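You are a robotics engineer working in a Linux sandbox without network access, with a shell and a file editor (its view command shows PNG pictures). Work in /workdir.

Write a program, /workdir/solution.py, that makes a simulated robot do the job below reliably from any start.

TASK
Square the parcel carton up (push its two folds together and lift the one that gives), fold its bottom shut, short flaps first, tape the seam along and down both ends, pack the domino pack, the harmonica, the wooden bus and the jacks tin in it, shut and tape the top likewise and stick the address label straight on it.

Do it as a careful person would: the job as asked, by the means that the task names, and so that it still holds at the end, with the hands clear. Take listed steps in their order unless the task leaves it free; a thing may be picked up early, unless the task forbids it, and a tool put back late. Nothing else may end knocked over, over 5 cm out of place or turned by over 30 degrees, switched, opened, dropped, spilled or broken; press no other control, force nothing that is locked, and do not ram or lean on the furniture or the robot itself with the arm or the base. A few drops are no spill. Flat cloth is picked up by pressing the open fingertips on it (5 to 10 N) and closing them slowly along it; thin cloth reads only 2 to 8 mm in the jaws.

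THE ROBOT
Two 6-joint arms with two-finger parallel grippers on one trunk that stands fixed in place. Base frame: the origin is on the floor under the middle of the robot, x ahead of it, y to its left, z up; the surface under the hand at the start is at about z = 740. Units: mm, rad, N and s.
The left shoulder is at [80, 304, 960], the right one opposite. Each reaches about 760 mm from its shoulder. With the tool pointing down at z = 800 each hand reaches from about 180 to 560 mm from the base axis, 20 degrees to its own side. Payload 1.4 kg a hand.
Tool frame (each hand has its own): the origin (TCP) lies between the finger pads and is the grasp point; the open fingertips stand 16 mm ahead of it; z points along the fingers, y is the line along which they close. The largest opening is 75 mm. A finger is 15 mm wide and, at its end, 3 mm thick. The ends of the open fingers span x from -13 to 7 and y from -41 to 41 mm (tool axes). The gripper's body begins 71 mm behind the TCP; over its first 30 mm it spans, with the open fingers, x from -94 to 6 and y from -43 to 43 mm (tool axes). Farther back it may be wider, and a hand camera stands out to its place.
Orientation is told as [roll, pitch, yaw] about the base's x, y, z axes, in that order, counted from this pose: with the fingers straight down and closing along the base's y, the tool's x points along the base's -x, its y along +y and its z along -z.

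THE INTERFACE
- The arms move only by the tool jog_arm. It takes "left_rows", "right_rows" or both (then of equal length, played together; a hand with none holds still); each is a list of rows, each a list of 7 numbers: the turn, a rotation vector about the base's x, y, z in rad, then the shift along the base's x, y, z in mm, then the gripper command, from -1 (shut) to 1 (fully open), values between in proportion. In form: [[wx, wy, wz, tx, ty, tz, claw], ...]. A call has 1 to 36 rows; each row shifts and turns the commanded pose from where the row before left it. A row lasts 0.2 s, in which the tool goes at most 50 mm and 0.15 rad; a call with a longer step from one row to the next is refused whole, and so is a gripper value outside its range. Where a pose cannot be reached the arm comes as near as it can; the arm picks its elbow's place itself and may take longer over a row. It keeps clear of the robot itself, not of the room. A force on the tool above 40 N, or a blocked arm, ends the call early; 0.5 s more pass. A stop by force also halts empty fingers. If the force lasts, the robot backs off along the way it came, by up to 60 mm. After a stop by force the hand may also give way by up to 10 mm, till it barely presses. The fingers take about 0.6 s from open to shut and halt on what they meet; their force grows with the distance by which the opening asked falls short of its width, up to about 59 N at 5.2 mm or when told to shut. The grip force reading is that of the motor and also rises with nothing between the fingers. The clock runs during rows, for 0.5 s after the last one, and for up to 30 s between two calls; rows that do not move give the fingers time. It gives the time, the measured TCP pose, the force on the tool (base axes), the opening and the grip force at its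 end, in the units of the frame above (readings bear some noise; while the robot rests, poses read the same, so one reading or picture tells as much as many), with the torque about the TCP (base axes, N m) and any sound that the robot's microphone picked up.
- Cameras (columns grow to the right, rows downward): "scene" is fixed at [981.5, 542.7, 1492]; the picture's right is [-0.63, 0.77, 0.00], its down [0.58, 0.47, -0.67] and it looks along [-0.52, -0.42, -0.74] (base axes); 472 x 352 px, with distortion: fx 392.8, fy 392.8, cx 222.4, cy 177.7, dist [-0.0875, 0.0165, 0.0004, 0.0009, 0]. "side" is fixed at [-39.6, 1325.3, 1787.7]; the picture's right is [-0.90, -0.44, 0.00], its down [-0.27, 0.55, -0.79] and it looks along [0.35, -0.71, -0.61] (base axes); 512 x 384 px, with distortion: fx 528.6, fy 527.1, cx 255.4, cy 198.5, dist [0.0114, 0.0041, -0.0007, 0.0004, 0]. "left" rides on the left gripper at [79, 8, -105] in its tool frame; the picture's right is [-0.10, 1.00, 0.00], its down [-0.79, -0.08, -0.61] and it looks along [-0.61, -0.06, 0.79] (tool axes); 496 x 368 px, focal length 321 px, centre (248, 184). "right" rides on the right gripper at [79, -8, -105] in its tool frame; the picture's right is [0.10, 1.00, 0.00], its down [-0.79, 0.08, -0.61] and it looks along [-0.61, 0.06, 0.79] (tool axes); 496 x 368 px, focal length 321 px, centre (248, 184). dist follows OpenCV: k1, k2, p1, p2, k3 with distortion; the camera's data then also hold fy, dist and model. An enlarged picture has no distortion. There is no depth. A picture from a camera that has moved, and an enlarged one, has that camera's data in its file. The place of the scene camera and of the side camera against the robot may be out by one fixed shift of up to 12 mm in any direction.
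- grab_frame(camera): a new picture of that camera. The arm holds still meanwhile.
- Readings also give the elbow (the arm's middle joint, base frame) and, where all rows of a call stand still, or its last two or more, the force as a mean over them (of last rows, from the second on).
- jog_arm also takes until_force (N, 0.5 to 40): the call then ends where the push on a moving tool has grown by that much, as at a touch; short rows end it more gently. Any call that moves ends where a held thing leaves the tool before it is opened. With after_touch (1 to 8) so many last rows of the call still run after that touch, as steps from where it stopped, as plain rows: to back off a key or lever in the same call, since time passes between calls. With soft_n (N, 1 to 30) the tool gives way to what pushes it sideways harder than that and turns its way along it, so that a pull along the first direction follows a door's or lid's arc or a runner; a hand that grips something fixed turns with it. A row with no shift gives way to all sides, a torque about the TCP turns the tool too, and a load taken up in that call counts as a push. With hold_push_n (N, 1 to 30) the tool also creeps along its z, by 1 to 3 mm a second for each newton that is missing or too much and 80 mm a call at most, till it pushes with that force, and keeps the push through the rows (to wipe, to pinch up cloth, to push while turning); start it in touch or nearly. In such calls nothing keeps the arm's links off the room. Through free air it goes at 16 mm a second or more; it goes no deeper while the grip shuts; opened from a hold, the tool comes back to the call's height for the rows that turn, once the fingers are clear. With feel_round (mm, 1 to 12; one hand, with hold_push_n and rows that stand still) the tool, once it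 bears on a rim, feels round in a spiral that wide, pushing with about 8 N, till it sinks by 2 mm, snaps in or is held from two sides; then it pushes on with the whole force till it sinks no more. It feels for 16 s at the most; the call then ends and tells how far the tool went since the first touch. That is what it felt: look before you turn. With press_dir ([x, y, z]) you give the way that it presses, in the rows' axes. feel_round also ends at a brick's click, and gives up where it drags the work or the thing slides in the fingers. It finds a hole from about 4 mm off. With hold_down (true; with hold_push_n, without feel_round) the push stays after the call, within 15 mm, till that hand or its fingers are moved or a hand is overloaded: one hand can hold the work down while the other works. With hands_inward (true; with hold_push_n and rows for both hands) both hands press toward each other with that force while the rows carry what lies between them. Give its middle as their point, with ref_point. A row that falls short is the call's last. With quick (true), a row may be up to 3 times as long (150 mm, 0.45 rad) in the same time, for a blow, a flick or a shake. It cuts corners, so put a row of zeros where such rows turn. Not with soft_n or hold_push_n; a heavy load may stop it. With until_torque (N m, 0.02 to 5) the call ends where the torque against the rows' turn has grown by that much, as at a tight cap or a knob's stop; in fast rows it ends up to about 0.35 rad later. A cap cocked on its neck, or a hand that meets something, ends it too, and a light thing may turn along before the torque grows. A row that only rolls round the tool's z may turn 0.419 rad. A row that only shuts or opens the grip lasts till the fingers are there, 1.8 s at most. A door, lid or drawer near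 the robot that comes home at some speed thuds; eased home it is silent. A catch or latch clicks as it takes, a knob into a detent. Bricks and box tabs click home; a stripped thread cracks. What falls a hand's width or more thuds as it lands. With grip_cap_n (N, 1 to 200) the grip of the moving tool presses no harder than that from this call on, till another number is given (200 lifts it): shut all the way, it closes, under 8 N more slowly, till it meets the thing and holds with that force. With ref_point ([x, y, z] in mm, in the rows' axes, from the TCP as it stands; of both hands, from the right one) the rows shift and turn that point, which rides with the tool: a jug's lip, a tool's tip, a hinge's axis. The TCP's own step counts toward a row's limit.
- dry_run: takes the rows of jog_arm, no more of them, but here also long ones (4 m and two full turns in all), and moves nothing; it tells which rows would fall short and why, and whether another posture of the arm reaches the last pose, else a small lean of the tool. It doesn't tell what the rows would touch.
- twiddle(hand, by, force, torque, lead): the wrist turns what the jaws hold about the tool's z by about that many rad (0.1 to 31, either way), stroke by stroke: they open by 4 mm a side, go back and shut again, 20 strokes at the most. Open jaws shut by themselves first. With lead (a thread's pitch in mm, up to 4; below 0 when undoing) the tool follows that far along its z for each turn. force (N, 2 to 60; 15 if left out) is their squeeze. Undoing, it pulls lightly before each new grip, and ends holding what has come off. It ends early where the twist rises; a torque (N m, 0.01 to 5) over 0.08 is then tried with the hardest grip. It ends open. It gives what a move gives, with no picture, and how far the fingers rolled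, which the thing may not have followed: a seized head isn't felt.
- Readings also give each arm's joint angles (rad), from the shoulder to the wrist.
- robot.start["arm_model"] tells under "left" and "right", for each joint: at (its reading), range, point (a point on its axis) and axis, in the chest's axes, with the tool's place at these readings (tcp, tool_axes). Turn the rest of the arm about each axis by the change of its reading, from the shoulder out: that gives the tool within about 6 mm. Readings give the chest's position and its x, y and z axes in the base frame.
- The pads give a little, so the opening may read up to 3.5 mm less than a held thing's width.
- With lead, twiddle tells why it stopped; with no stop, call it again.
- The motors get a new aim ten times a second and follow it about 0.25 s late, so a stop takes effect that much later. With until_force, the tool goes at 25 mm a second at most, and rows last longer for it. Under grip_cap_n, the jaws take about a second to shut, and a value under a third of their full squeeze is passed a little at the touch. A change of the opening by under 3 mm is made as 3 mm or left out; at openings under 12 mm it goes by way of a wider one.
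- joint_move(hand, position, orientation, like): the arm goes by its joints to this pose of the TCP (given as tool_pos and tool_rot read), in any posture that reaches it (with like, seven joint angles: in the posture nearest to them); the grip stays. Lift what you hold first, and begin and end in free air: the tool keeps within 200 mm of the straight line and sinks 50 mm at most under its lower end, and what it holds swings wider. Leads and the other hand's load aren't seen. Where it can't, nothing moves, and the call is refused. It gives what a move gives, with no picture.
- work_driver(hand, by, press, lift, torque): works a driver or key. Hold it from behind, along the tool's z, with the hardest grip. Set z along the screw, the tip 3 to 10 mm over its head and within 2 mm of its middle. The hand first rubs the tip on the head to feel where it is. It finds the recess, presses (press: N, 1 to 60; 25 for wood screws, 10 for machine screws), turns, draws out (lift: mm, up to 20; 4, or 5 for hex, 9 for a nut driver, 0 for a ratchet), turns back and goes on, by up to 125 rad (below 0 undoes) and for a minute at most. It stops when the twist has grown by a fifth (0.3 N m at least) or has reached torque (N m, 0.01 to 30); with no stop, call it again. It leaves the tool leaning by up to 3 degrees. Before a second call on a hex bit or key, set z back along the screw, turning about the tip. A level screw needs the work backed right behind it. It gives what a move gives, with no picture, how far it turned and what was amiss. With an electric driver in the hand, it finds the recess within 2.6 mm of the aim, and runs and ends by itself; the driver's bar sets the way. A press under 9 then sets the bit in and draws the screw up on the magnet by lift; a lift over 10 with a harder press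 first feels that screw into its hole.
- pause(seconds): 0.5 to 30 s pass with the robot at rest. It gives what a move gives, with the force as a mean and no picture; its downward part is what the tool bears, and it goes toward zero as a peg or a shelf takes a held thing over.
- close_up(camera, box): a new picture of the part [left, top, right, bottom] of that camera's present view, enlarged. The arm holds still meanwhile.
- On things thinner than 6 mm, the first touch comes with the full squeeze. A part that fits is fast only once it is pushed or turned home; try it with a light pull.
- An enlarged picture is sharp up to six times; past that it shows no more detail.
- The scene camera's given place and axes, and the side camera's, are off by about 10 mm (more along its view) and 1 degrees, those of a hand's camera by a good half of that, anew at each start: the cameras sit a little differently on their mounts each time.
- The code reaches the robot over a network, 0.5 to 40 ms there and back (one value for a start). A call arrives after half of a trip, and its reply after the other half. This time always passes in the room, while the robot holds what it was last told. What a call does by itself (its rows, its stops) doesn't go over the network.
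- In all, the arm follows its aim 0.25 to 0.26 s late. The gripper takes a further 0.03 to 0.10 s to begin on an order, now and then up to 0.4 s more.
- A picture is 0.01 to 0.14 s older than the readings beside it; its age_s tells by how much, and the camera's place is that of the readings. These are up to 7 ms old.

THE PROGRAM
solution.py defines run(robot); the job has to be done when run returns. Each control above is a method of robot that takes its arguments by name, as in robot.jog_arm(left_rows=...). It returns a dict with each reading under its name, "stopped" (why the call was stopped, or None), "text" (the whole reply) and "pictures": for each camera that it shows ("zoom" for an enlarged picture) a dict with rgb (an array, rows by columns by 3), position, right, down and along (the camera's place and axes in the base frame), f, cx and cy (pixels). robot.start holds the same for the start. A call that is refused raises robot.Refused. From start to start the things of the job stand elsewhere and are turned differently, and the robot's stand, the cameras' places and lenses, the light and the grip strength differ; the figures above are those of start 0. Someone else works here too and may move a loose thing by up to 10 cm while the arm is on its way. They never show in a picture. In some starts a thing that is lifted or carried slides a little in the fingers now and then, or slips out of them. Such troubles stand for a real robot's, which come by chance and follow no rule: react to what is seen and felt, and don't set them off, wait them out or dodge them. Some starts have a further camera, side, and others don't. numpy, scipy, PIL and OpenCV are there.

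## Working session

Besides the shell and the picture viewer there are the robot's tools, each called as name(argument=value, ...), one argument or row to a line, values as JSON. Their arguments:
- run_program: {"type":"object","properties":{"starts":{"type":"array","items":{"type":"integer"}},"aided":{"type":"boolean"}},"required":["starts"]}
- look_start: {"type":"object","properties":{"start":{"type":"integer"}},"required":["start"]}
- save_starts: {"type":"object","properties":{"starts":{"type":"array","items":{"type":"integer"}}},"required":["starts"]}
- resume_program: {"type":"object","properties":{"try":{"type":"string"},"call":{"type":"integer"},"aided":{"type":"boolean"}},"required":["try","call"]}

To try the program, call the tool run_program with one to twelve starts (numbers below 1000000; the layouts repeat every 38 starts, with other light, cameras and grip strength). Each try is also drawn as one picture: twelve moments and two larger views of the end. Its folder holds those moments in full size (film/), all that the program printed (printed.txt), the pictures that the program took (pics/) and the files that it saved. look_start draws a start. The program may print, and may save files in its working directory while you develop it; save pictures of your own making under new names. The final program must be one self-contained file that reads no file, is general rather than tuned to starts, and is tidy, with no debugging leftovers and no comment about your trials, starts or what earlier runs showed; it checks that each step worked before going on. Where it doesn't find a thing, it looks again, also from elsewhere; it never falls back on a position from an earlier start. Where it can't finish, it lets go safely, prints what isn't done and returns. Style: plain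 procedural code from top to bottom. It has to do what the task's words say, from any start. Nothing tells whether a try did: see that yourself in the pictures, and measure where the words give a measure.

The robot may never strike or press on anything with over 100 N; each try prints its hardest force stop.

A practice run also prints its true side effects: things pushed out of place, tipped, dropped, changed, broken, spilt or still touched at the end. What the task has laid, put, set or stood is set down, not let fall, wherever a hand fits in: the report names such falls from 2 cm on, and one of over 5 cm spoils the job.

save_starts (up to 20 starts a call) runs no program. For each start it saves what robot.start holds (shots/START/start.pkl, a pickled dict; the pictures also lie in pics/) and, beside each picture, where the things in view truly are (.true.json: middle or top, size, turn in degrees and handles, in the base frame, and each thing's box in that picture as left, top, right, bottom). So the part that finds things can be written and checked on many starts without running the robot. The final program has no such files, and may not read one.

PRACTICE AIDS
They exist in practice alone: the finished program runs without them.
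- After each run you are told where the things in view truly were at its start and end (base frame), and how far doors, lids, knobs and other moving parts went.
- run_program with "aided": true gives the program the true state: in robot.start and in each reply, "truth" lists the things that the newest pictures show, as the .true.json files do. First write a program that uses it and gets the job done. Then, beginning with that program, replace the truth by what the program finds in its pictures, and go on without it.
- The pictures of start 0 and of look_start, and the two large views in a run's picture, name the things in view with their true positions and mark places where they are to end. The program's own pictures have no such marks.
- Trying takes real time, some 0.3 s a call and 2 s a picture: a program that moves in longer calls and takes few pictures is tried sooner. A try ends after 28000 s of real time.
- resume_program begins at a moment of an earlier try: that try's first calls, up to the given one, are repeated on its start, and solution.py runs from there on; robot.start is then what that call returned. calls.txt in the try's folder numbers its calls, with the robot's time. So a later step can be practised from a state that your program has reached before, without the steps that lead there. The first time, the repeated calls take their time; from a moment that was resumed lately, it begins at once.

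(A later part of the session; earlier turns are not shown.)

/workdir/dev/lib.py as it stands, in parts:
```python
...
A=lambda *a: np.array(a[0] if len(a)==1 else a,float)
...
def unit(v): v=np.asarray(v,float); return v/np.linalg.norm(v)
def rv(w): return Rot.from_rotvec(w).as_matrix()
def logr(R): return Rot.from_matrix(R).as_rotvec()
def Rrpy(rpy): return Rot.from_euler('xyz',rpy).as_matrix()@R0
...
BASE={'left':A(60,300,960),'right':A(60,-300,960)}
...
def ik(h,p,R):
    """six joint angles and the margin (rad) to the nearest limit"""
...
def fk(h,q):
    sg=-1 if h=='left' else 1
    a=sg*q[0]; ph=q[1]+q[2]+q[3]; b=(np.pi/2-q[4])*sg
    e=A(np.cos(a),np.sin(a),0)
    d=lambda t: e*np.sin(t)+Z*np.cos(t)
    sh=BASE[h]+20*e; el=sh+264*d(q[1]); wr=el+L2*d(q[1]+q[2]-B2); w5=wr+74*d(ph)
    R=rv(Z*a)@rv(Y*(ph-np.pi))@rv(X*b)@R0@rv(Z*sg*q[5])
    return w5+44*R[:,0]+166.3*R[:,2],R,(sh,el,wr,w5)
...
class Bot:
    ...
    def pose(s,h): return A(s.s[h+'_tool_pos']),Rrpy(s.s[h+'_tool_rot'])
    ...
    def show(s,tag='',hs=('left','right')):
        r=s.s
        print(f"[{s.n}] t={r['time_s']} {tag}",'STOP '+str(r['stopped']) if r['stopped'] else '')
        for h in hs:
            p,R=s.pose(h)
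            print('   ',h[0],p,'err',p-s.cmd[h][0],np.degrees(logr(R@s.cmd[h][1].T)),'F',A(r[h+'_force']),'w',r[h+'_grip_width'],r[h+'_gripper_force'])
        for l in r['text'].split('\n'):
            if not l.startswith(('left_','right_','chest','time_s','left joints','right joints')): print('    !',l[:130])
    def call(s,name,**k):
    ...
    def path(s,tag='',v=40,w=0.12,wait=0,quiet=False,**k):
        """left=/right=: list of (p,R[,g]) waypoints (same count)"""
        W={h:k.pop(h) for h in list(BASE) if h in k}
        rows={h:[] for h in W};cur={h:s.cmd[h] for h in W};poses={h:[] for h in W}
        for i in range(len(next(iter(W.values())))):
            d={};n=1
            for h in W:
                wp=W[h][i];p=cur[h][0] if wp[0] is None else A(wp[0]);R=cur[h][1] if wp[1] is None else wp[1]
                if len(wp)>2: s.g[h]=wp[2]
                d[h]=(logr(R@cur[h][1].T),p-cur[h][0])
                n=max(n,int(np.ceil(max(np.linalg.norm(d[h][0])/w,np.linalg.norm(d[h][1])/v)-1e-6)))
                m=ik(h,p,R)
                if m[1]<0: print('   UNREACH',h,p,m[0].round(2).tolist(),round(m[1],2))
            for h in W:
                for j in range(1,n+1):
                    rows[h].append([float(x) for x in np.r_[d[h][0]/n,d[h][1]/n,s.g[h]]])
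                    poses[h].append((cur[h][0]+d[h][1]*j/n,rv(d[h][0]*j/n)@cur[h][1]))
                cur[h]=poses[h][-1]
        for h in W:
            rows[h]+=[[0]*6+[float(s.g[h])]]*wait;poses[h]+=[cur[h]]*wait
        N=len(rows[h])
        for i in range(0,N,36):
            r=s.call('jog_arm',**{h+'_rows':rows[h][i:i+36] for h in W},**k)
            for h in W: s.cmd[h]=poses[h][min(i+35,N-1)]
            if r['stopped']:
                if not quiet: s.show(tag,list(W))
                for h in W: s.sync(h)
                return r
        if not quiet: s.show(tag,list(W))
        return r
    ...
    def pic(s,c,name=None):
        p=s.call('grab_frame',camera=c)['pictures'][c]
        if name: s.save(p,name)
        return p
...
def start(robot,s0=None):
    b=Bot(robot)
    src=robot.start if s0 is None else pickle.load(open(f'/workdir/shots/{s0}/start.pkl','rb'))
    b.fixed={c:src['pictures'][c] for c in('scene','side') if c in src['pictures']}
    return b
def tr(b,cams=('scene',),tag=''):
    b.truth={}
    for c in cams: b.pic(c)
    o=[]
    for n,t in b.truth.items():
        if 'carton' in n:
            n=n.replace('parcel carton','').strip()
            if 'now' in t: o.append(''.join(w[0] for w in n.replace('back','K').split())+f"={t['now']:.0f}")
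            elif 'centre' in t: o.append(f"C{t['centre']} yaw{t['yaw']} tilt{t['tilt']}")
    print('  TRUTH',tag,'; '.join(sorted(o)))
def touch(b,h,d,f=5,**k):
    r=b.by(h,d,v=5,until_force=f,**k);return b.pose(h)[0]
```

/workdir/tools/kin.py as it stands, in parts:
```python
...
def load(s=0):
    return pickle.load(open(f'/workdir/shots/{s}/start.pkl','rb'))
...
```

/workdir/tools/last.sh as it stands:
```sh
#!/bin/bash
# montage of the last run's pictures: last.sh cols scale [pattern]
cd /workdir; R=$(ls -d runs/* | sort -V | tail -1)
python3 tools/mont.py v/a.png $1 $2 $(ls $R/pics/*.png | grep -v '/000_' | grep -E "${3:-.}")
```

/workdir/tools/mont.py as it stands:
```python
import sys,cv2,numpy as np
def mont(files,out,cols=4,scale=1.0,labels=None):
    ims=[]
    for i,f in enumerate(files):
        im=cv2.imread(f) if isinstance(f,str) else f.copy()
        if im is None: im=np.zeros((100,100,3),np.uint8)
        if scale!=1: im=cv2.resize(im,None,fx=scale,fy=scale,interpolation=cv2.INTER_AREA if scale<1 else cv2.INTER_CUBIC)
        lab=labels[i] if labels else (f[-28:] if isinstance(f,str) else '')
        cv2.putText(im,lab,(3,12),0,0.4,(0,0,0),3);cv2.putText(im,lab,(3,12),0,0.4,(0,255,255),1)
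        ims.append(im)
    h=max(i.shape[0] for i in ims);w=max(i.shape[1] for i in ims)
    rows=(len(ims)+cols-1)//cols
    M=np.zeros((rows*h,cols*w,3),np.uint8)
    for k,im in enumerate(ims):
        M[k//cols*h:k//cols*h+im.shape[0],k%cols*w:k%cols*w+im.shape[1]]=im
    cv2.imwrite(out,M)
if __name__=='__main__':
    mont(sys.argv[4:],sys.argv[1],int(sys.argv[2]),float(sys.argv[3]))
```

run_program(
  starts=[30],
  aided=true,
)

```text
start 30: the program ran to its end; ended at 30 s after 19 calls; force stops 0; side effects: parcel board is still touched; parcel right is still touched; parcel left is still touched; picture: runs/008_start30/film.png
truly, at the start (base frame, mm): parcel carton middle [455.0, 105.0, 751.0], turned -90.0 degrees; domino pack middle [321.0, 433.0, 763.0], turned -67.0 degrees; parcel carton inside top [415.0, 105.0, 827.0], turned -90.0 degrees; harmonica middle [335.0, 315.0, 759.0], turned -93.0 degrees; wooden bus middle [419.0, -409.0, 764.0], turned 57.0 degrees; jacks tin middle [406.0, 328.0, 763.0], turned -79.0 degrees; address label middle [523.0, 340.0, 824.0], turned -90.0 degrees; parcel carton back bottom flap middle [371.0, -45.0, 760.0], turned to 0.0 degrees (shut 90.0, open 0.0); parcel carton right bottom flap middle [375.0, -80.0, 753.0], turned to -0.0 degrees (shut 90.0, open 0.0); parcel carton front bottom flap middle [371.0, 105.0, 751.0], turned to 0.0 degrees (shut 90.0, open 0.0); parcel carton back wall middle [455.0, -45.0, 760.0], turned to 178.0 degrees (shut 90.0, open 0.0); parcel carton left bottom flap middle [375.0, 140.0, 757.0], turned to 0.0 degrees (shut 90.0, open 0.0); parcel carton right wall middle [455.0, -80.0, 753.0], turned to 2.0 degrees (shut 90.0, open 0.0); packing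 board middle [455.0, 30.0, 744.0], turned -90.0 degrees; parcel carton left wall middle [455.0, 140.0, 757.0], turned to 2.0 degrees (shut 90.0, open 0.0); parcel carton back top flap middle [539.0, -45.0, 760.0], turned to 0.0 degrees (shut 90.0, open 0.0)
truly, at the end (base frame, mm): parcel carton middle [464.0, 144.0, 791.0], turned -93.0 degrees; domino pack middle [321.0, 433.0, 763.0], turned -68.0 degrees; parcel carton inside top [428.0, 173.0, 865.0], turned -93.0 degrees; harmonica middle [335.0, 315.0, 759.0], turned -93.0 degrees; wooden bus middle [419.0, -409.0, 764.0], turned 57.0 degrees; jacks tin middle [406.0, 328.0, 763.0], turned -79.0 degrees; address label middle [523.0, 340.0, 824.0], turned -90.0 degrees; parcel carton left wall middle [466.0, 180.0, 785.0], turned to 2.0 degrees (shut 90.0, open 0.0); parcel carton right wall middle [455.0, -28.0, 858.0], turned to 2.0 degrees (shut 90.0, open 0.0); parcel carton left bottom flap middle [386.0, 185.0, 788.0], turned to 0.0 degrees (shut 90.0, open 0.0); parcel carton right bottom flap middle [375.0, -23.0, 861.0], turned to -0.0 degrees (shut 90.0, open 0.0); parcel carton back wall middle [457.0, 7.0, 852.0], turned to 178.0 degrees (shut 90.0, open 0.0); parcel carton left top flap middle [546.0, 174.0, 783.0], turned to 0.0 degrees (shut 90.0, open 0.0); parcel carton front bottom flap middle [380.0, 150.0, 794.0], turned to 0.0 degrees (shut 90.0, open 0.0); parcel carton right top flap middle [534.0, -33.0, 855.0], turned to -0.0 degrees (shut 90.0, open 0.0); parcel carton back bottom flap middle [373.0, 13.0, 855.0], turned to 0.0 degrees (shut 90.0, open 0.0)
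truly, parts that move: parcel carton back bottom flap turns from 90 (shut) to 0 (open) degrees: 0 at the start, 0 to 0 on the way, 0 at the end; parcel carton right bottom flap turns from 90 (shut) to 0 (open) degrees: -0 at the start, -0 to -0 on the way, -0 at the end; parcel carton front bottom flap turns from 90 (shut) to 0 (open) degrees: 0 at the start, 0 to 0 on the way, 0 at the end; parcel carton back wall turns from 90 (shut) to 0 (open) degrees: 178 at the start, 178 to 178 on the way, 178 at the end; parcel carton left bottom flap turns from 90 (shut) to 0 (open) degrees: 0 at the start, 0 to 0 on the way, 0 at the end; parcel carton right wall turns from 90 (shut) to 0 (open) degrees: 2 at the start, 2 to 2 on the way, 2 at the end; parcel carton left wall turns from 90 (shut) to 0 (open) degrees: 2 at the start, 2 to 2 on the way, 2 at the end; parcel carton back top flap turns from 90 (shut) to 0 (open) degrees: 0 at the start, 0 to 0 on the way, 0 at the end
d by as much as was asked; the commanded pose now lies on the row's line, as far along as the tool got
    l [435.5 229.4 766.2] err [ 0.5 -0.6 26.2] [-0.4  0.1 -0.4] F [ 0.9 -0.4  0.1] w 0.0 40.3
    ! stopped in row 5 (left hand): the force on the tool changed by as much as was asked; the commanded pose now lies on the row's line
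[3] t=6.0  STOP stopped in row 7 (right hand): the force on the tool changed by as much as was asked; the commanded pose now lies on the row's line, as far along as the tool got
    r [ 435.1 -175.4  759.2] err [ 0.1 -0.4 14.2] [-0.1  0.3 -0.4] F [-0.6  0.2  3.4] w 0.0 39.7
    ! stopped in row 7 (right hand): the force on the tool changed by as much as was asked; the commanded pose now lies on the row's lin
[5] t=9.3  STOP stopped in row 10 (right hand): the force on the tool changed by as much as was asked; the commanded pose now lies on the row's line, as far along as the tool got
    r [ 436.  -151.   759.8] err [  0.9 -25.6  -1.4] [-4.6 -0.5 -0.7] F [1.7 0.5 1.7] w 0.0 40.2
    ! stopped in row 10 (right hand): the force on the tool changed by as much as was asked; the commanded pose now lies on the row's li
  TRUTH  C[457.0, 116.0, 753.0] yaw-90.0 tilt1; Kbf=0; Kw=178; lbf=0; ltf=0; lw=2; rbf=-0; rtf=-0; rw=2
[7] t=10.8  
    r [ 434.  -147.9  781.5] err [-2.  -3.2 -3. ] [-0.5  0.4  0.1] F [ 0.6 -1.9 -1.5] w 0.0 40.1
  TRUTH  C[456.0, 117.0, 758.0] yaw-91.0 tilt3; Kbf=0; Kw=178; lbf=0; ltf=0; lw=2; rbf=-0; rtf=-0; rw=2
[9] t=12.3  
    r [ 433.4 -140.2  824.9] err [ -2.6 -13.3  -5.7] [-3.6  0.6 -0.3] F [ 0.7 -6.  -0.8] w 0.0 39.7
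  TRUTH  C[456.0, 119.0, 771.0] yaw-91.0 tilt9; Kbf=0; Kw=178; fbf=0; lbf=0; ltf=0; lw=2; rbf=-0; rtf=-0; rw=2
[11] t=14.9  
    r [ 430.4 -115.6  876. ] err [ -5.6 -43.6  -5.3] [-11.3   0.5  -1.2] F [ -2.2 -15.5   3.1] w 0.0 39.8
  TRUTH  C[458.0, 131.0, 786.0] yaw-92.0 tilt17; Kbf=0; Kw=178; fbf=0; lbf=0; ltf=0; lw=2; rbf=-0; rtf=-0; rw=2
[13] t=17.4  
    r [420.7 -90.7 892.5] err [-15.3 -80.6  -4.9] [-21.1   2.4  -0.4] F [ -3.3 -23.5   6.7] w 0.0 39.8
  TRUTH  C[460.0, 146.0, 790.0] yaw-95.0 tilt20; Kbf=0; Kw=178; fbf=0; lbf=0; ltf=0; lw=2; rbf=-0; rtf=-0; rw=2
[15] t=19.5  
    r [ 432.4 -101.4  894.6] err [ -3.6 -11.3  -2.8] [-2.9  0.8 -0.7] F [ 2.  -2.5  1.1] w 0.0 39.9
  TRUTH  C[464.0, 145.0, 791.0] yaw-93.0 tilt20; Kbf=0; Kw=178; fbf=0; lbf=0; ltf=0; lw=2; rbf=-0; rtf=-0; rw=2
  TRUTH  C[464.0, 144.0, 791.0] yaw-93.0 tilt20; Kbf=0; Kw=178; fbf=0; lbf=0; ltf=0; lw=2; rbf=-0; rtf=-0; rw=2
```

```bash
cd /workdir; tools/last.sh 4 0.8
```

```text
(no output)
```

View /workdir/v/a.png

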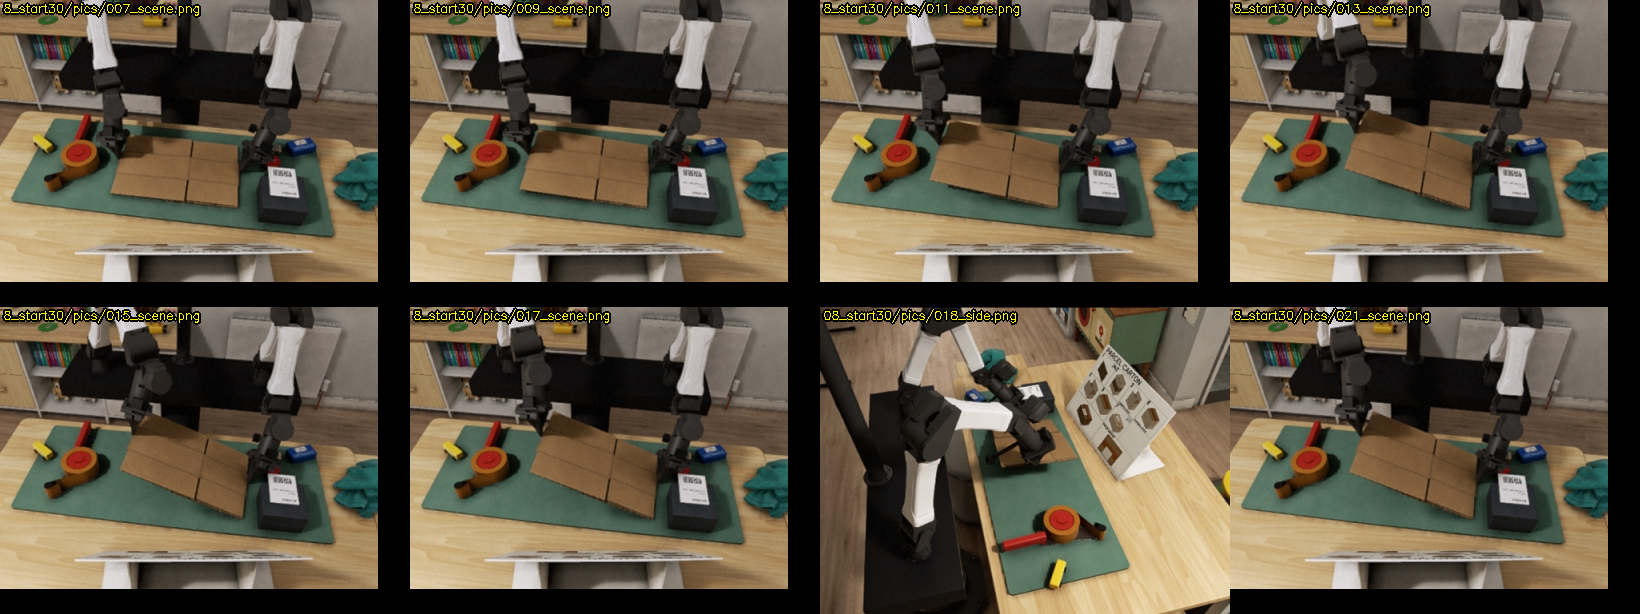

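```bash
cd /workdir; python3 - <<'E'
s=open('dev/lib.py').read()
s=s.replace("""'STOP '+str(r['stopped']) if r['stopped'] else '')""","""'STOP' if r['stopped'] else '',end='')""")
s=s.replace("print('    !',l[:130])","print('    !',l[:130]) if 'as much as was asked' not in l else 0")
s=s.replace("    b.truth={}\n    for c in cams","    if cams: b.truth={}\n    for c in cams")
s+='''
def correct(b,des,k=1.0,**kw):
    """move the command so that the measured pose nears the desired one; des={hand:(p,R)}"""
    W={}
    for h,(p,R) in des.items():
        pm,Rm=b.pose(h);pc,Rc=b.cmd[h]
        W[h]=[(pc+k*(A(p)-pm),rv(k*logr(R@Rm.T))@Rc)]
    return b.path(**W,**kw)
'''
open('dev/lib.py','w').write(s)
E
cat > solution.py <<'E'
import sys;sys.path.insert(0,'/workdir/dev')
from lib import *
def run(robot):
    b=start(robot)
    c=A(b.truth['parcel carton']['centre']);x=c[0]-10;yl=c[1]+110;yr=yl-370
    RL=rv(X*-0.7)@Rrpy([0,-0.6,0]);RR=rv(X*0.3)@Rrpy([0,-0.5,0])
    b.path(left=[([x,yl+20,880],RL,-1),([x,yl+20,780],RL)],right=[([x,yr-20,880],RR,-1),([x,yr-20,785],RR)],quiet=True)
    pl=touch(b,'left',[0,0,-40]);pr=touch(b,'right',[0,0,-40])
    b.path(left=[(pl+[0,0,-1],RL)],right=[(pr+[0,0,5],RR)],quiet=True)
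    p=touch(b,'right',[0,50,0],5);p[2]=pr[2]+5
    b.pic('left');b.pic('right')
    tr(b)
    for i in range(8):
        correct(b,{'left':(pl,RL),'right':(p+[0,3+i*1.0,i*0.7],RR)},v=10,w=0.05)
        tr(b,())
    b.pic('left');b.pic('right');tr(b)
E
```

```text
(no output)
```

run_program(
  starts=[30],
  aided=true,
)

```text
start 30: the program ran to its end; ended at 15 s after 19 calls; force stops 0; side effects: parcel back is still touched; parcel left is still touched; picture: runs/009_start30/film.png
truly, at the start (base frame, mm): parcel carton middle [455.0, 105.0, 751.0], turned -90.0 degrees; domino pack middle [321.0, 433.0, 763.0], turned -67.0 degrees; parcel carton inside top [415.0, 105.0, 827.0], turned -90.0 degrees; harmonica middle [335.0, 315.0, 759.0], turned -93.0 degrees; wooden bus middle [419.0, -409.0, 764.0], turned 57.0 degrees; jacks tin middle [406.0, 328.0, 763.0], turned -79.0 degrees; address label middle [523.0, 340.0, 824.0], turned -90.0 degrees; parcel carton back bottom flap middle [371.0, -45.0, 760.0], turned to 0.0 degrees (shut 90.0, open 0.0); parcel carton right bottom flap middle [375.0, -80.0, 753.0], turned to -0.0 degrees (shut 90.0, open 0.0); parcel carton front bottom flap middle [371.0, 105.0, 751.0], turned to 0.0 degrees (shut 90.0, open 0.0); parcel carton back wall middle [455.0, -45.0, 760.0], turned to 178.0 degrees (shut 90.0, open 0.0); parcel carton left bottom flap middle [375.0, 140.0, 757.0], turned to 0.0 degrees (shut 90.0, open 0.0); parcel carton right wall middle [455.0, -80.0, 753.0], turned to 2.0 degrees (shut 90.0, open 0.0); packing board middle [455.0, 30.0, 744.0], turned -90.0 degrees; parcel carton left wall middle [455.0, 140.0, 757.0], turned to 2.0 degrees (shut 90.0, open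 0.0); parcel carton back top flap middle [539.0, -45.0, 760.0], turned to 0.0 degrees (shut 90.0, open 0.0)
truly, at the end (base frame, mm): parcel carton middle [457.0, 122.0, 751.0], turned -90.0 degrees; domino pack middle [321.0, 433.0, 763.0], turned -68.0 degrees; parcel carton inside top [417.0, 122.0, 827.0], turned -90.0 degrees; harmonica middle [335.0, 315.0, 759.0], turned -93.0 degrees; wooden bus middle [419.0, -409.0, 764.0], turned 57.0 degrees; jacks tin middle [406.0, 328.0, 763.0], turned -79.0 degrees; address label middle [523.0, 340.0, 824.0], turned -90.0 degrees; parcel carton left wall middle [457.0, 157.0, 757.0], turned to 2.0 degrees (shut 90.0, open 0.0); parcel carton right wall middle [456.0, -63.0, 753.0], turned to 2.0 degrees (shut 90.0, open 0.0); parcel carton left bottom flap middle [377.0, 157.0, 757.0], turned to 0.0 degrees (shut 90.0, open 0.0); parcel carton right bottom flap middle [377.0, -63.0, 753.0], turned to -0.0 degrees (shut 90.0, open 0.0); parcel carton left top flap middle [537.0, 157.0, 757.0], turned to 0.0 degrees (shut 90.0, open 0.0); parcel carton back wall middle [456.0, -28.0, 760.0], turned to 178.0 degrees (shut 90.0, open 0.0); red tape gun middle [439.0, -271.0, 778.0], turned 2.0 degrees; parcel carton right top flap middle [536.0, -63.0, 753.0], turned to -0.0 degrees (shut 90.0, open 0.0); parcel carton front bottom flap middle [373.0, 122.0, 751.0], turned to 0.0 degrees (shut 90.0, open 0.0)
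truly, parts that move: parcel carton back bottom flap turns from 90 (shut) to 0 (open) degrees: 0 at the start, 0 to 0 on the way, 0 at the end; parcel carton right bottom flap turns from 90 (shut) to 0 (open) degrees: -0 at the start, -0 to -0 on the way, -0 at the end; parcel carton front bottom flap turns from 90 (shut) to 0 (open) degrees: 0 at the start, 0 to 0 on the way, 0 at the end; parcel carton back wall turns from 90 (shut) to 0 (open) degrees: 178 at the start, 178 to 178 on the way, 178 at the end; parcel carton left bottom flap turns from 90 (shut) to 0 (open) degrees: 0 at the start, 0 to 0 on the way, 0 at the end; parcel carton right wall turns from 90 (shut) to 0 (open) degrees: 2 at the start, 2 to 2 on the way, 2 at the end; parcel carton left wall turns from 90 (shut) to 0 (open) degrees: 2 at the start, 2 to 2 on the way, 2 at the end; parcel carton back top flap turns from 90 (shut) to 0 (open) degrees: 0 at the start, 0 to 0 on the way, 0 at the end
-0.1] w 0.0 39.8
    r [ 442.7 -152.2  761.5] err [-1.4 -0.8 -2.1] [-0.5  0.1  0.1] F [ 1.7 -0.7 -2.9] w 0.0 40.2
  TRUTH  C[456.0, 115.0, 751.0] yaw-90.0 tilt0; Kbf=0; Kw=178; lbf=0; ltf=0; lw=2; rbf=-0; rtf=-0; rw=2
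[10] t=10.6      l [446.3 233.3 772.5] err [ 0.3 -1.7  2.1] [-1.  -1.1 -1.3] F [ 1.2 -0.7  1.5] w 0.0 40.2
    r [ 444.  -151.2  764.1] err [-1.5 -1.6 -2.3] [-0.8 -0.1  0.2] F [ 0.7  0.4 -2. ] w 0.0 40.2
  TRUTH  C[456.0, 115.0, 752.0] yaw-90.0 tilt0; Kbf=0; Kw=178; lbf=0; ltf=0; lw=2; rbf=-0; rtf=-0; rw=2
[11] t=11.3      l [446.4 233.2 772.8] err [ 0.6 -1.7  2.6] [-0.8 -1.2 -1.1] F [ 0.8  0.5 -1. ] w 0.0 39.8
    r [ 444.6 -149.   766.2] err [-1.  -1.2 -1.1] [-0.6 -0.4  0.1] F [ 0.  -0.9 -1.8] w 0.0 39.6
  TRUTH  C[456.0, 118.0, 752.0] yaw-90.0 tilt1; Kbf=0; Kw=178; lbf=0; ltf=0; lw=2; rbf=-0; rtf=-0; rw=2
[12] t=12.0      l [446.5 233.6 772.9] err [ 1.  -1.3  3.2] [-0.8 -1.  -1. ] F [-1.  -1.1  0.4] w 0.0 40.3
    r [ 445.8 -148.2  766.7] err [ 0.7 -1.  -0.1] [-0.2 -0.5 -0.1] F [-0.7  0.   0.8] w 0.0 40.4
  TRUTH  C[457.0, 119.0, 751.0] yaw-90.0 tilt0; Kbf=0; Kw=178; lbf=0; ltf=0; lw=2; rbf=-0; rtf=-0; rw=2
[13] t=12.7      l [446.3 233.  772.7] err [ 1.2 -1.5  3.6] [-0.8 -0.8 -0.8] F [ 1.5 -0.1  1.4] w 0.0 39.9
    r [ 445.  -146.2  766.7] err [1.6 0.2 0.2] [-0.  -0.8  0.1] F [-0.2 -0.3 -0.3] w 0.0 40.1
  TRUTH  C[457.0, 121.0, 751.0] yaw-90.0 tilt0; Kbf=0; Kw=178; fbf=0; lbf=0; ltf=0; lw=2; rbf=-0; rtf=-0; rw=2
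[14] t=13.4      l [446.2 233.  772.5] err [ 1.3 -1.7  3.8] [-0.8 -0.7 -0.8] F [0.  0.  1.1] w 0.0 40.6
    r [ 444.6 -145.8  766.8] err [ 2.1  0.8 -0.1] [ 0.1 -0.7  0.2] F [-1.  -1.2 -0.6] w 0.0 40.5
  TRUTH  C[457.0, 121.0, 751.0] yaw-90.0 tilt0; Kbf=0; Kw=178; fbf=0; lbf=0; ltf=0; lw=2; rbf=-0; rtf=-0; rw=2
[15] t=14.2      l [446.8 234.  772.4] err [ 2.  -0.9  3.9] [-0.7 -0.6 -0.7] F [-2.5 -0.2  2.1] w 0.0 40.2
    r [ 444.3 -146.   767.8] err [ 2.3  0.2 -0.1] [ 0.1 -0.6  0.3] F [ 0.8  0.8 -1.8] w 0.0 40.5
  TRUTH  C[457.0, 121.0, 751.0] yaw-90.0 tilt0; Kbf=0; Kw=178; fbf=0; lbf=0; ltf=0; lw=2; rbf=-0; rtf=-0; rw=2
[16] t=14.9      l [446.4 232.7 772.5] err [ 2.3 -1.4  4.1] [-0.6 -1.1 -0.7] F [-0.1 -0.2  2.1] w 0.0 40.3
    r [ 443.5 -145.1  768.2] err [ 1.7 -0.5 -0.4] [ 0.1 -0.5  0.6] F [ 0.6 -1.4 -0.9] w 0.0 40.4
  TRUTH  C[457.0, 122.0, 751.0] yaw-90.0 tilt0; Kbf=0; Kw=178; fbf=0; lbf=0; ltf=0; lw=2; rbf=-0; rtf=-0; rw=2
  TRUTH  C[457.0, 122.0, 751.0] yaw-90.0 tilt0; Kw=178; fbf=0; lbf=0; ltf=0; lw=2; rbf=-0; rtf=-0; rw=2
```

```bash
cd /workdir; tools/last.sh 3 1
```

```text
(no output)
```

View /workdir/v/a.png

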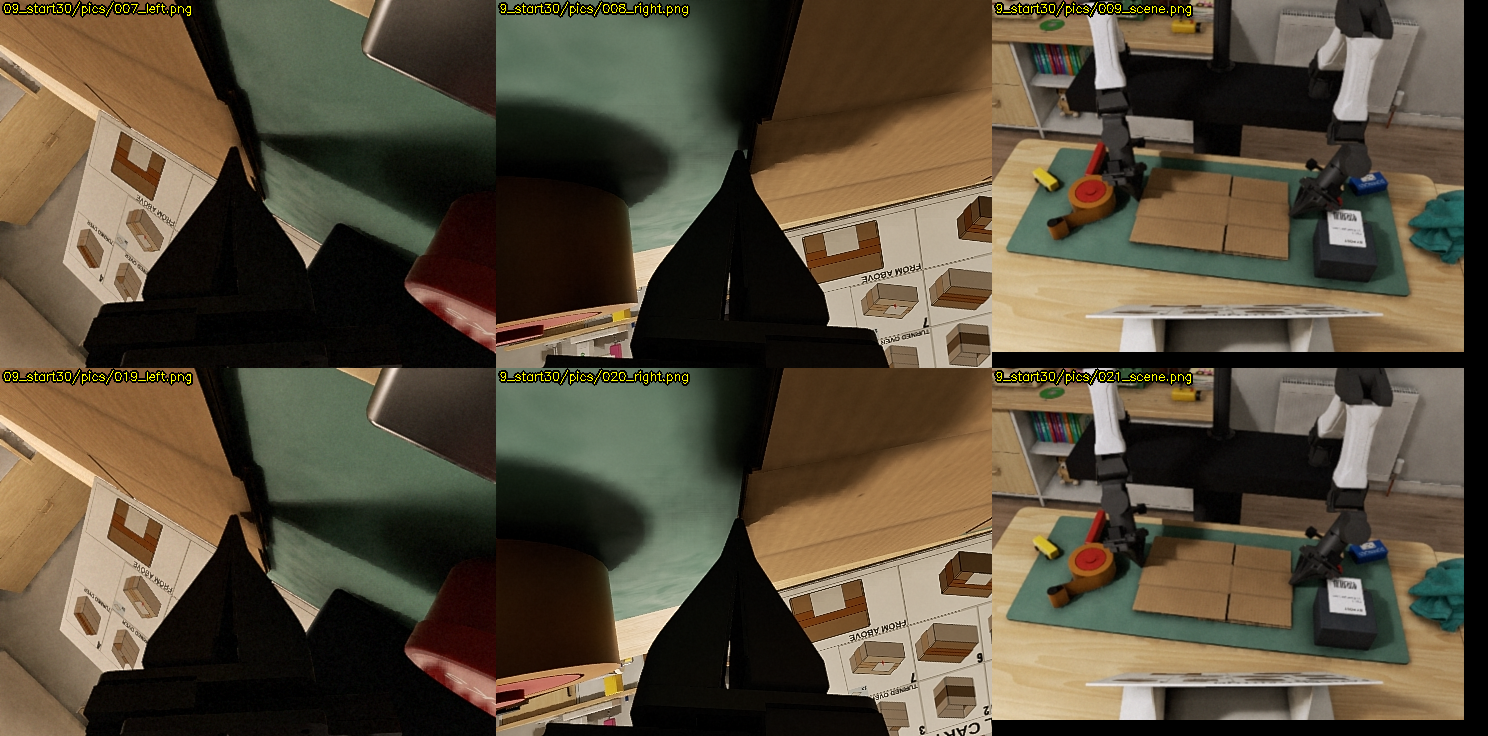

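```bash
cd /workdir; cat >> dev/lib.py <<'E'
def hand_cloud(h,w=0):
    P=[]
    for z,x0,t in((16,-5,3),(8,-12,4),(0,-19,6),(-10,-28,8),(-22,-39,13),(-35,-52,19),(-48,-72,25),(-57,-94,25),(-68,-94,25)):
        for x in np.linspace(x0,6,2+int((6-x0)/14)):
            for s in(-1,1):
                P+=[(x,s*w/2,z),(x,s*(w/2+t),z)]
    nf=len(P)
    for z in(-70,-90):
        for x in np.linspace(-94,6,6):
            for y in np.linspace(-45,45,5): P.append((x,y,z))
    for z in(-110,-135,-160,-190):
        for a in np.arange(0,6.28,.785): P.append((-44+29*np.cos(a),29*np.sin(a),z))
    P+=[(-85,y,-113) for y in(-15,15)]
    s=1 if h=='left' else -1
    P+=[(x,6*s,-127) for x in(0,20,40,60)]
    P+=[(88+dx,8*s+dy,-122+dz) for dx,dz in((-16,0),(16,0),(0,-16),(0,16)) for dy in(-14,14)]
    return A(P)
def arm_cloud(h,p,R):
    q,m=ik(h,p,R);_,_,(sh,el,wr,w5)=fk(h,q)
    d=unit(w5-wr);e=unit((w5-BASE[h])*[1,1,0]);n=np.cross(Z,e);o=np.cross(d,n)
    S=[(w5+o*t,30) for t in(0,25,50)]+[(wr,38),((wr+w5)/2+o*30,32)]+[(el+(wr-el)*t,36) for t in np.linspace(0,.9,6)]+[(sh+(el-sh)*t,40) for t in np.linspace(.3,1,4)]
    return A([c for c,r in S]),A([r for c,r in S])
def boxdist(P,c,R,half):
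    d=np.abs((P-c)@R)-half
    return np.linalg.norm(np.maximum(d,0),axis=1)+np.minimum(d.max(1),0)
def obstacles(T):
    O={}
    for n,t in T.items():
        if 'centre' in t and 'size' in t and 'carton' not in n and 'gun' not in n:
            O[n]=(A(t['centre']),rv(Z*np.radians(t['yaw'])),A(t['size'])/2+[0,0,.5])
    if 'red tape gun' in T:
        t=T['red tape gun'];R=rv(Z*np.radians(t['yaw']));c=A(t['centre'])
        O['roll']=(c+R@A(30,12,0),R,A(50,50,29));O['handle']=(c+R@A(-93,-18,0),R,A(61,13,17));O['roller']=(c+R@A(120,-40,0),R,A(34,24,27))
    return O
def clear(h,p,R,O,w=0):
    P=p+hand_cloud(h,w)@R.T;C,r=arm_cloud(h,p,R)
    return {n:round(float(min(boxdist(P,*o).min(),(boxdist(C,*o)-r).min()))) for n,o in O.items()}
def alltruth(s):
    import glob
    T={}
    for f in glob.glob(f'/workdir/shots/{s}/pics/*.true.json'):
        for t in json.load(open(f))['things']: T[t['name']]=t
    return T
TIP=A(0,0,16)
E
cat > /tmp/t.py <<'E'
import sys;sys.path.insert(0,'/workdir/dev')
from lib import *
for s in (30,4):
  O=obstacles(alltruth(s))
  for x in (445,425):
    for lean,pit in((.5,.6),(.7,.6),(.7,.4),(.7,.8),(.9,.6)):
      R=rv(X*-lean)@Rrpy([0,-pit,0]);p=A(x,222,752)-R@TIP
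      print(s,x,lean,pit,round(ik('left',p,R)[1],2),{k[:8]:v for k,v in clear('left',p,R,O).items() if v<30})
E
python3 /tmp/t.py
```

```text
30 445 0.5 0.6 0.7 {'harmonic': 22, 'jacks ti': 13, 'address ': 11, 'packing ': -1}
30 445 0.7 0.6 0.7 {'harmonic': 17, 'jacks ti': -1, 'address ': 1, 'packing ': -2}
30 445 0.7 0.4 0.85 {'harmonic': 28, 'jacks ti': 4, 'address ': 0, 'packing ': -1}
30 445 0.7 0.8 0.52 {'harmonic': 18, 'jacks ti': -1, 'address ': 15, 'packing ': -2}
30 445 0.9 0.6 0.7 {'harmonic': 15, 'jacks ti': -10, 'address ': 1, 'packing ': -1}
30 425 0.5 0.6 0.61 {'jacks ti': 19, 'address ': 19, 'packing ': -1}
30 425 0.7 0.6 0.62 {'harmonic': 21, 'jacks ti': 6, 'address ': 12, 'packing ': -2}
30 425 0.7 0.4 0.85 {'jacks ti': 4, 'address ': 0, 'packing ': -1}
30 425 0.7 0.8 0.43 {'harmonic': 7, 'jacks ti': 10, 'packing ': -2}
30 425 0.9 0.6 0.64 {'harmonic': 11, 'jacks ti': -5, 'address ': 12, 'packing ': -1}
4 445 0.5 0.6 0.7 {'harmonic': 17, 'address ': 11, 'packing ': -1}
4 445 0.7 0.6 0.7 {'harmonic': 7, 'address ': 1, 'packing ': -2}
4 445 0.7 0.4 0.85 {'harmonic': 28, 'address ': 0, 'packing ': -1}
4 445 0.7 0.8 0.52 {'harmonic': 2, 'address ': 15, 'packing ': -2}
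4 445 0.9 0.6 0.7 {'harmonic': -3, 'address ': 1, 'packing ': -1}
4 425 0.5 0.6 0.61 {'harmonic': 17, 'address ': 19, 'packing ': -1}
4 425 0.7 0.6 0.62 {'harmonic': 7, 'address ': 12, 'packing ': -2}
4 425 0.7 0.4 0.85 {'harmonic': 28, 'address ': 0, 'packing ': -1}
4 425 0.7 0.8 0.43 {'harmonic': 2, 'packing ': -2}
4 425 0.9 0.6 0.64 {'harmonic': -3, 'address ': 12, 'packing ': -1}
```

```bash
cd /workdir; cat > solution.py <<'E'
import sys;sys.path.insert(0,'/workdir/dev')
from lib import *
def run(robot):
    b=start(robot)
    c=A(b.truth['parcel carton']['centre']);x=c[0]-25;yl=c[1]+110;yr=yl-370
    RL=rv(X*-0.6)@Rrpy([0,-0.55,0]);RR=rv(X*0.3)@Rrpy([0,-0.5,0])
    tl=A(x,yl+10,775)-RL@TIP;tr_=A(x,yr-14,775)-RR@TIP
    b.path(left=[(tl+100*Z,RL,-1),(tl,RL)],right=[(tr_+100*Z,RR,-1),(tr_,RR)],quiet=True)
    pl=touch(b,'left',[0,0,-40]);pr=touch(b,'right',[0,0,-40])
    print(pl+RL@TIP,pr+RR@TIP)
    b.path(left=[(pl+[0,0,-1],RL)],right=[(pr+[0,0,5],RR)],quiet=True)
    p=touch(b,'right',[0,50,0],5);p[2]=pr[2]+5
    b.pic('left');b.pic('right')
    tr(b)
    for i in range(7):
        correct(b,{'left':(pl,RL),'right':(p+[0,5+i*2.0,i*0.7],RR)},v=10,w=0.05)
        tr(b,())
    b.pic('left');b.pic('right');tr(b)
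E
```

```text
(no output)
```

run_program(
  starts=[4],
  aided=true,
)

```text
start 4: the program ran to its end; ended at 14 s after 18 calls; force stops 0; side effects: parcel is still touched; parcel right is still touched; parcel left is still touched; parcel label is still touched; picture: runs/010_start4/film.png
truly, at the start (base frame, mm): parcel carton middle [455.0, 105.0, 751.0], turned -90.0 degrees; domino pack middle [312.0, 396.0, 763.0], turned -157.0 degrees; parcel carton inside top [415.0, 105.0, 827.0], turned -90.0 degrees; harmonica middle [306.0, 283.0, 759.0], turned 11.0 degrees; wooden bus middle [540.0, -407.0, 764.0], turned -173.0 degrees; jacks tin middle [515.0, 456.0, 763.0], turned -170.0 degrees; address label middle [523.0, 340.0, 824.0], turned -90.0 degrees; parcel carton back bottom flap middle [371.0, -45.0, 760.0], turned to 0.0 degrees (shut 90.0, open 0.0); parcel carton right bottom flap middle [375.0, -80.0, 753.0], turned to -0.0 degrees (shut 90.0, open 0.0); parcel carton front bottom flap middle [371.0, 105.0, 751.0], turned to 0.0 degrees (shut 90.0, open 0.0); parcel carton back wall middle [455.0, -45.0, 760.0], turned to 178.0 degrees (shut 90.0, open 0.0); parcel carton left bottom flap middle [375.0, 140.0, 757.0], turned to 0.0 degrees (shut 90.0, open 0.0); parcel carton right wall middle [455.0, -80.0, 753.0], turned to 2.0 degrees (shut 90.0, open 0.0); packing board middle [455.0, 30.0, 744.0], turned -90.0 degrees; parcel carton left wall middle [455.0, 140.0, 757.0], turned to 2.0 degrees (shut 90.0, open 0.0); parcel carton back top flap middle [539.0, -45.0, 760.0], turned to 0.0 degrees (shut 90.0, open 0.0)
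truly, at the end (base frame, mm): parcel carton middle [458.0, 117.0, 751.0], turned -91.0 degrees; domino pack middle [312.0, 396.0, 763.0], turned -157.0 degrees; parcel carton inside top [418.0, 118.0, 828.0], turned -91.0 degrees; harmonica middle [306.0, 283.0, 759.0], turned 11.0 degrees; wooden bus middle [540.0, -407.0, 764.0], turned -173.0 degrees; jacks tin middle [515.0, 456.0, 763.0], turned -170.0 degrees; address label middle [523.0, 340.0, 824.0], turned -90.0 degrees; parcel carton right wall middle [454.0, -68.0, 754.0], turned to 2.0 degrees (shut 90.0, open 0.0); parcel carton left wall middle [459.0, 153.0, 757.0], turned to 2.0 degrees (shut 90.0, open 0.0); parcel carton right bottom flap middle [374.0, -66.0, 754.0], turned to -0.0 degrees (shut 90.0, open 0.0); parcel carton left bottom flap middle [379.0, 154.0, 757.0], turned to 0.0 degrees (shut 90.0, open 0.0); parcel carton back wall middle [455.0, -32.0, 760.0], turned to 178.0 degrees (shut 90.0, open 0.0); parcel carton back bottom flap middle [371.0, -31.0, 760.0], turned to 0.0 degrees (shut 90.0, open 0.0); red tape gun middle [439.0, -271.0, 778.0], turned 2.0 degrees; parcel carton front bottom flap middle [374.0, 119.0, 751.0], turned to 0.0 degrees (shut 90.0, open 0.0); parcel carton right top flap middle [534.0, -69.0, 754.0], turned to -0.0 degrees (shut 90.0, open 0.0)
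truly, parts that move: parcel carton back bottom flap turns from 90 (shut) to 0 (open) degrees: 0 at the start, 0 to 0 on the way, 0 at the end; parcel carton right bottom flap turns from 90 (shut) to 0 (open) degrees: -0 at the start, -0 to -0 on the way, -0 at the end; parcel carton front bottom flap turns from 90 (shut) to 0 (open) degrees: 0 at the start, 0 to 0 on the way, 0 at the end; parcel carton back wall turns from 90 (shut) to 0 (open) degrees: 178 at the start, 178 to 178 on the way, 178 at the end; parcel carton left bottom flap turns from 90 (shut) to 0 (open) degrees: 0 at the start, 0 to 0 on the way, 0 at the end; parcel carton right wall turns from 90 (shut) to 0 (open) degrees: 2 at the start, 2 to 2 on the way, 2 at the end; parcel carton left wall turns from 90 (shut) to 0 (open) degrees: 2 at the start, 2 to 2 on the way, 2 at the end; parcel carton back top flap turns from 90 (shut) to 0 (open) degrees: 0 at the start, 0 to 0 on the way, 0 at the end
 754. ]
[5] t=8.7  STOP    r [ 422.  -150.8  771.9] err [ -0.8 -25.8  -0.5] [-1.7 -0.1 -0.5] F [ 1.   0.3 -0.7] w 0.0 44.3
  TRUTH  C[457.0, 112.0, 751.0] yaw-91.0 tilt0; Kbf=0; Kw=178; fbf=0; lbf=0; lw=2; rbf=-0; rtf=-0; rw=2
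[9] t=9.4      l [420.5 232.8 774.1] err [0.  0.5 0.8] [ 0.4 -0.5  0. ] F [0.  0.5 1.3] w 0.0 44.2
    r [ 421.4 -149.3  772. ] err [-0.6 -3.5 -0.4] [-0.4  0.5 -0.2] F [-0.1 -1.4 -0.8] w 0.0 44.4
  TRUTH  C[457.0, 112.0, 751.0] yaw-91.0 tilt0; Kbf=0; Kw=178; fbf=0; lbf=0; lw=2; rbf=-0; rtf=-0; rw=2
[10] t=10.1      l [420.4 233.6 773.8] err [-0.1  1.3  0.4] [ 0.7 -0.7  0.1] F [-1.6  1.3  1.5] w 0.0 44.6
    r [ 421.  -147.5  771.4] err [-1.6 -7.2 -2.1] [-1.   0.6 -0.2] F [-0.8 -4.3  1.1] w 0.0 44.3
  TRUTH  C[457.0, 113.0, 751.0] yaw-91.0 tilt0; Kbf=0; Kw=178; fbf=0; lbf=0; lw=2; rbf=-0; rtf=-0; rw=2
[11] t=10.8      l [420.5 234.5 773.5] err [-0.1  3.  -0.3] [ 1.3 -0.7 -0.1] F [-8.2  1.9  5.1] w 0.0 43.7
    r [ 422.5 -145.4  771.9] err [ -1.1 -10.8  -4. ] [-2.4  0.5 -0.4] F [-0.7 -4.8  0.1] w 0.0 43.5
  TRUTH  C[457.0, 114.0, 751.0] yaw-90.0 tilt0; Kbf=0; Kw=178; fbf=0; lbf=0; lw=2; rbf=-0; rtf=-0; rw=2
[12] t=11.7      l [420.4 234.8 773.3] err [-0.2  5.  -1.2] [ 2.  -0.8 -0.3] F [-5.8  0.3  5.5] w 0.0 43.5
    r [ 421.6 -144.3  772.2] err [ -1.5 -15.3  -6.3] [-4.   0.4 -0.6] F [ 1.4 -6.6  0.2] w 0.0 43.9
  TRUTH  C[457.0, 115.0, 751.0] yaw-91.0 tilt0; Kbf=0; Kw=178; fbf=0; lbf=0; lw=2; rbf=-0; rtf=-0; rw=2
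[13] t=12.4      l [420.5 234.5 773. ] err [-0.2  6.7 -2.4] [ 2.7 -0.9 -0.4] F [-6.6  2.9  7.5] w 0.0 44.0
    r [ 421.4 -143.1  772.4] err [ -2.1 -20.6  -9.1] [-5.5  0.5 -1.3] F [-1.4 -9.5  1.1] w 0.0 44.7
  TRUTH  C[457.0, 115.0, 751.0] yaw-91.0 tilt0; Kbf=0; Kw=178; fbf=0; lbf=0; lw=2; rbf=-0; rtf=-0; rw=2
[14] t=13.1      l [420.7 234.5 773.1] err [-0.   8.4 -3.5] [ 3.4 -1.1 -0.7] F [-3.2  6.3  7.1] w 0.0 44.4
    r [ 420.7 -142.1  772.4] err [ -3.4 -26.9 -12.6] [-7.1  0.9 -1.9] F [ -1.5 -11.6  -0.3] w 0.0 44.4
  TRUTH  C[457.0, 115.0, 751.0] yaw-91.0 tilt0; Kbf=0; Kw=178; fbf=0; lbf=0; lw=2; rbf=-0; rtf=-0; rw=2
[15] t=13.8      l [422.5 236.2 773.2] err [ 2.  11.8 -4.5] [ 4.3 -1.4 -0.2] F [-6.3  7.7  8.4] w 0.0 44.1
    r [ 420.4 -139.   773. ] err [ -5.  -32.1 -16.2] [-8.4  1.4 -2.4] F [ -0.6 -13.   -1.3] w 0.0 43.8
  TRUTH  C[458.0, 117.0, 751.0] yaw-91.0 tilt0; Kbf=0; Kw=178; fbf=0; lbf=0; lw=2; rbf=-0; rtf=-0; rw=2
  TRUTH  C[458.0, 117.0, 751.0] yaw-91.0 tilt0; Kbf=0; Kw=178; fbf=0; lbf=0; lw=2; rbf=-0; rtf=-0; rw=2
```

```bash
cd /workdir; tools/last.sh 3 1
```

```text
(no output)
```

View /workdir/v/a.png

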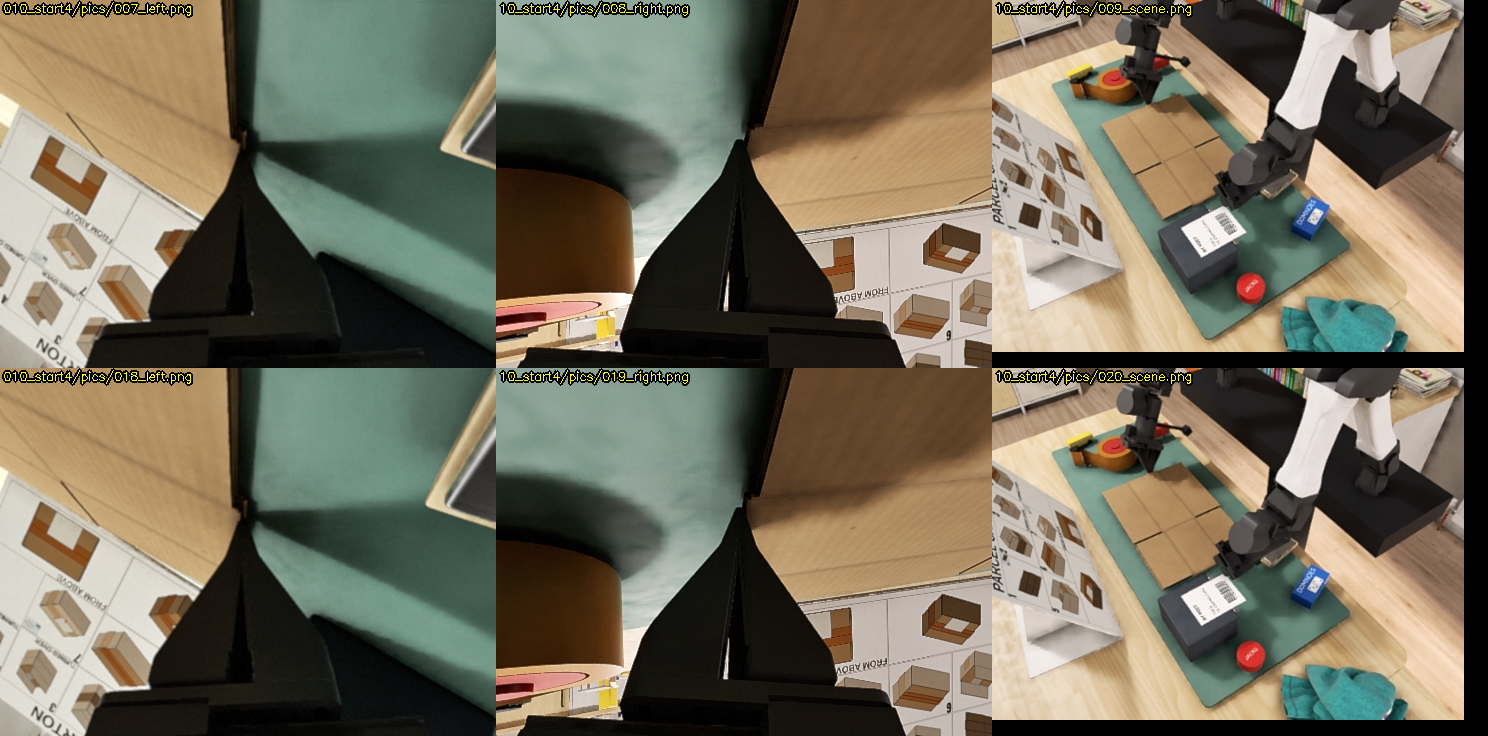

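```bash
cd /workdir; python3 - <<'E'
s=open('dev/lib.py').read()
s=s.replace("""            for h in W: s.cmd[h]=poses[h][min(i+35,N-1)]
""","""            for h in W: s.cmd[h]=poses[h][min(i+35,N-1)]
            s.log[-1]['cmd']=dict(s.cmd)
""")
s+='''
def jac(h,q):
    p,R,_=fk(h,q);J=np.zeros((6,6))
    for i in range(6):
        d=np.zeros(6);d[i]=1e-5;p2,R2,_=fk(h,q+d);J[:3,i]=(p2-p)/1e-2;J[3:,i]=logr(R2@R.T)/1e-5
    return J
def dump(b): pickle.dump(b.log,open('log.pkl','wb'))
'''
open('dev/lib.py','w').write(s)
E
cat > solution.py <<'E'
import sys;sys.path.insert(0,'/workdir/dev')
from lib import *
def run(robot):
    b=start(robot)
    c=A(b.truth['parcel carton']['centre']);x=c[0]-10;yl=c[1]+110;yr=yl-370
    RL=rv(X*-0.6)@Rrpy([0,-0.85,0]);RR=rv(X*0.3)@Rrpy([0,-0.6,0])
    tl=A(x,yl+10,775)-RL@TIP;tr_=A(x,yr-14,775)-RR@TIP
    b.path(left=[(tl+100*Z,RL,-1),(tl,RL)],right=[(tr_+100*Z,RR,-1),(tr_,RR)],quiet=True)
    pl=touch(b,'left',[0,0,-40]);pr=touch(b,'right',[0,0,-40])
    print(pl+RL@TIP,pr+RR@TIP)
    b.path(left=[(pl+[0,0,-1],RL)],right=[(pr+[0,0,5],RR)],quiet=True)
    p=touch(b,'right',[0,50,0],5);p[2]=pr[2]+5
    b.pic('left');b.pic('right')
    tr(b)
    for i in range(9):
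        correct(b,{'left':(pl,RL),'right':(p+[0,10+i*3.0,i*0.5],RR)},v=10,w=0.05)
        tr(b,())
        if b.s['stopped']: break
    b.pic('left');b.pic('right');tr(b);dump(b)
E
```

```text
(no output)
```

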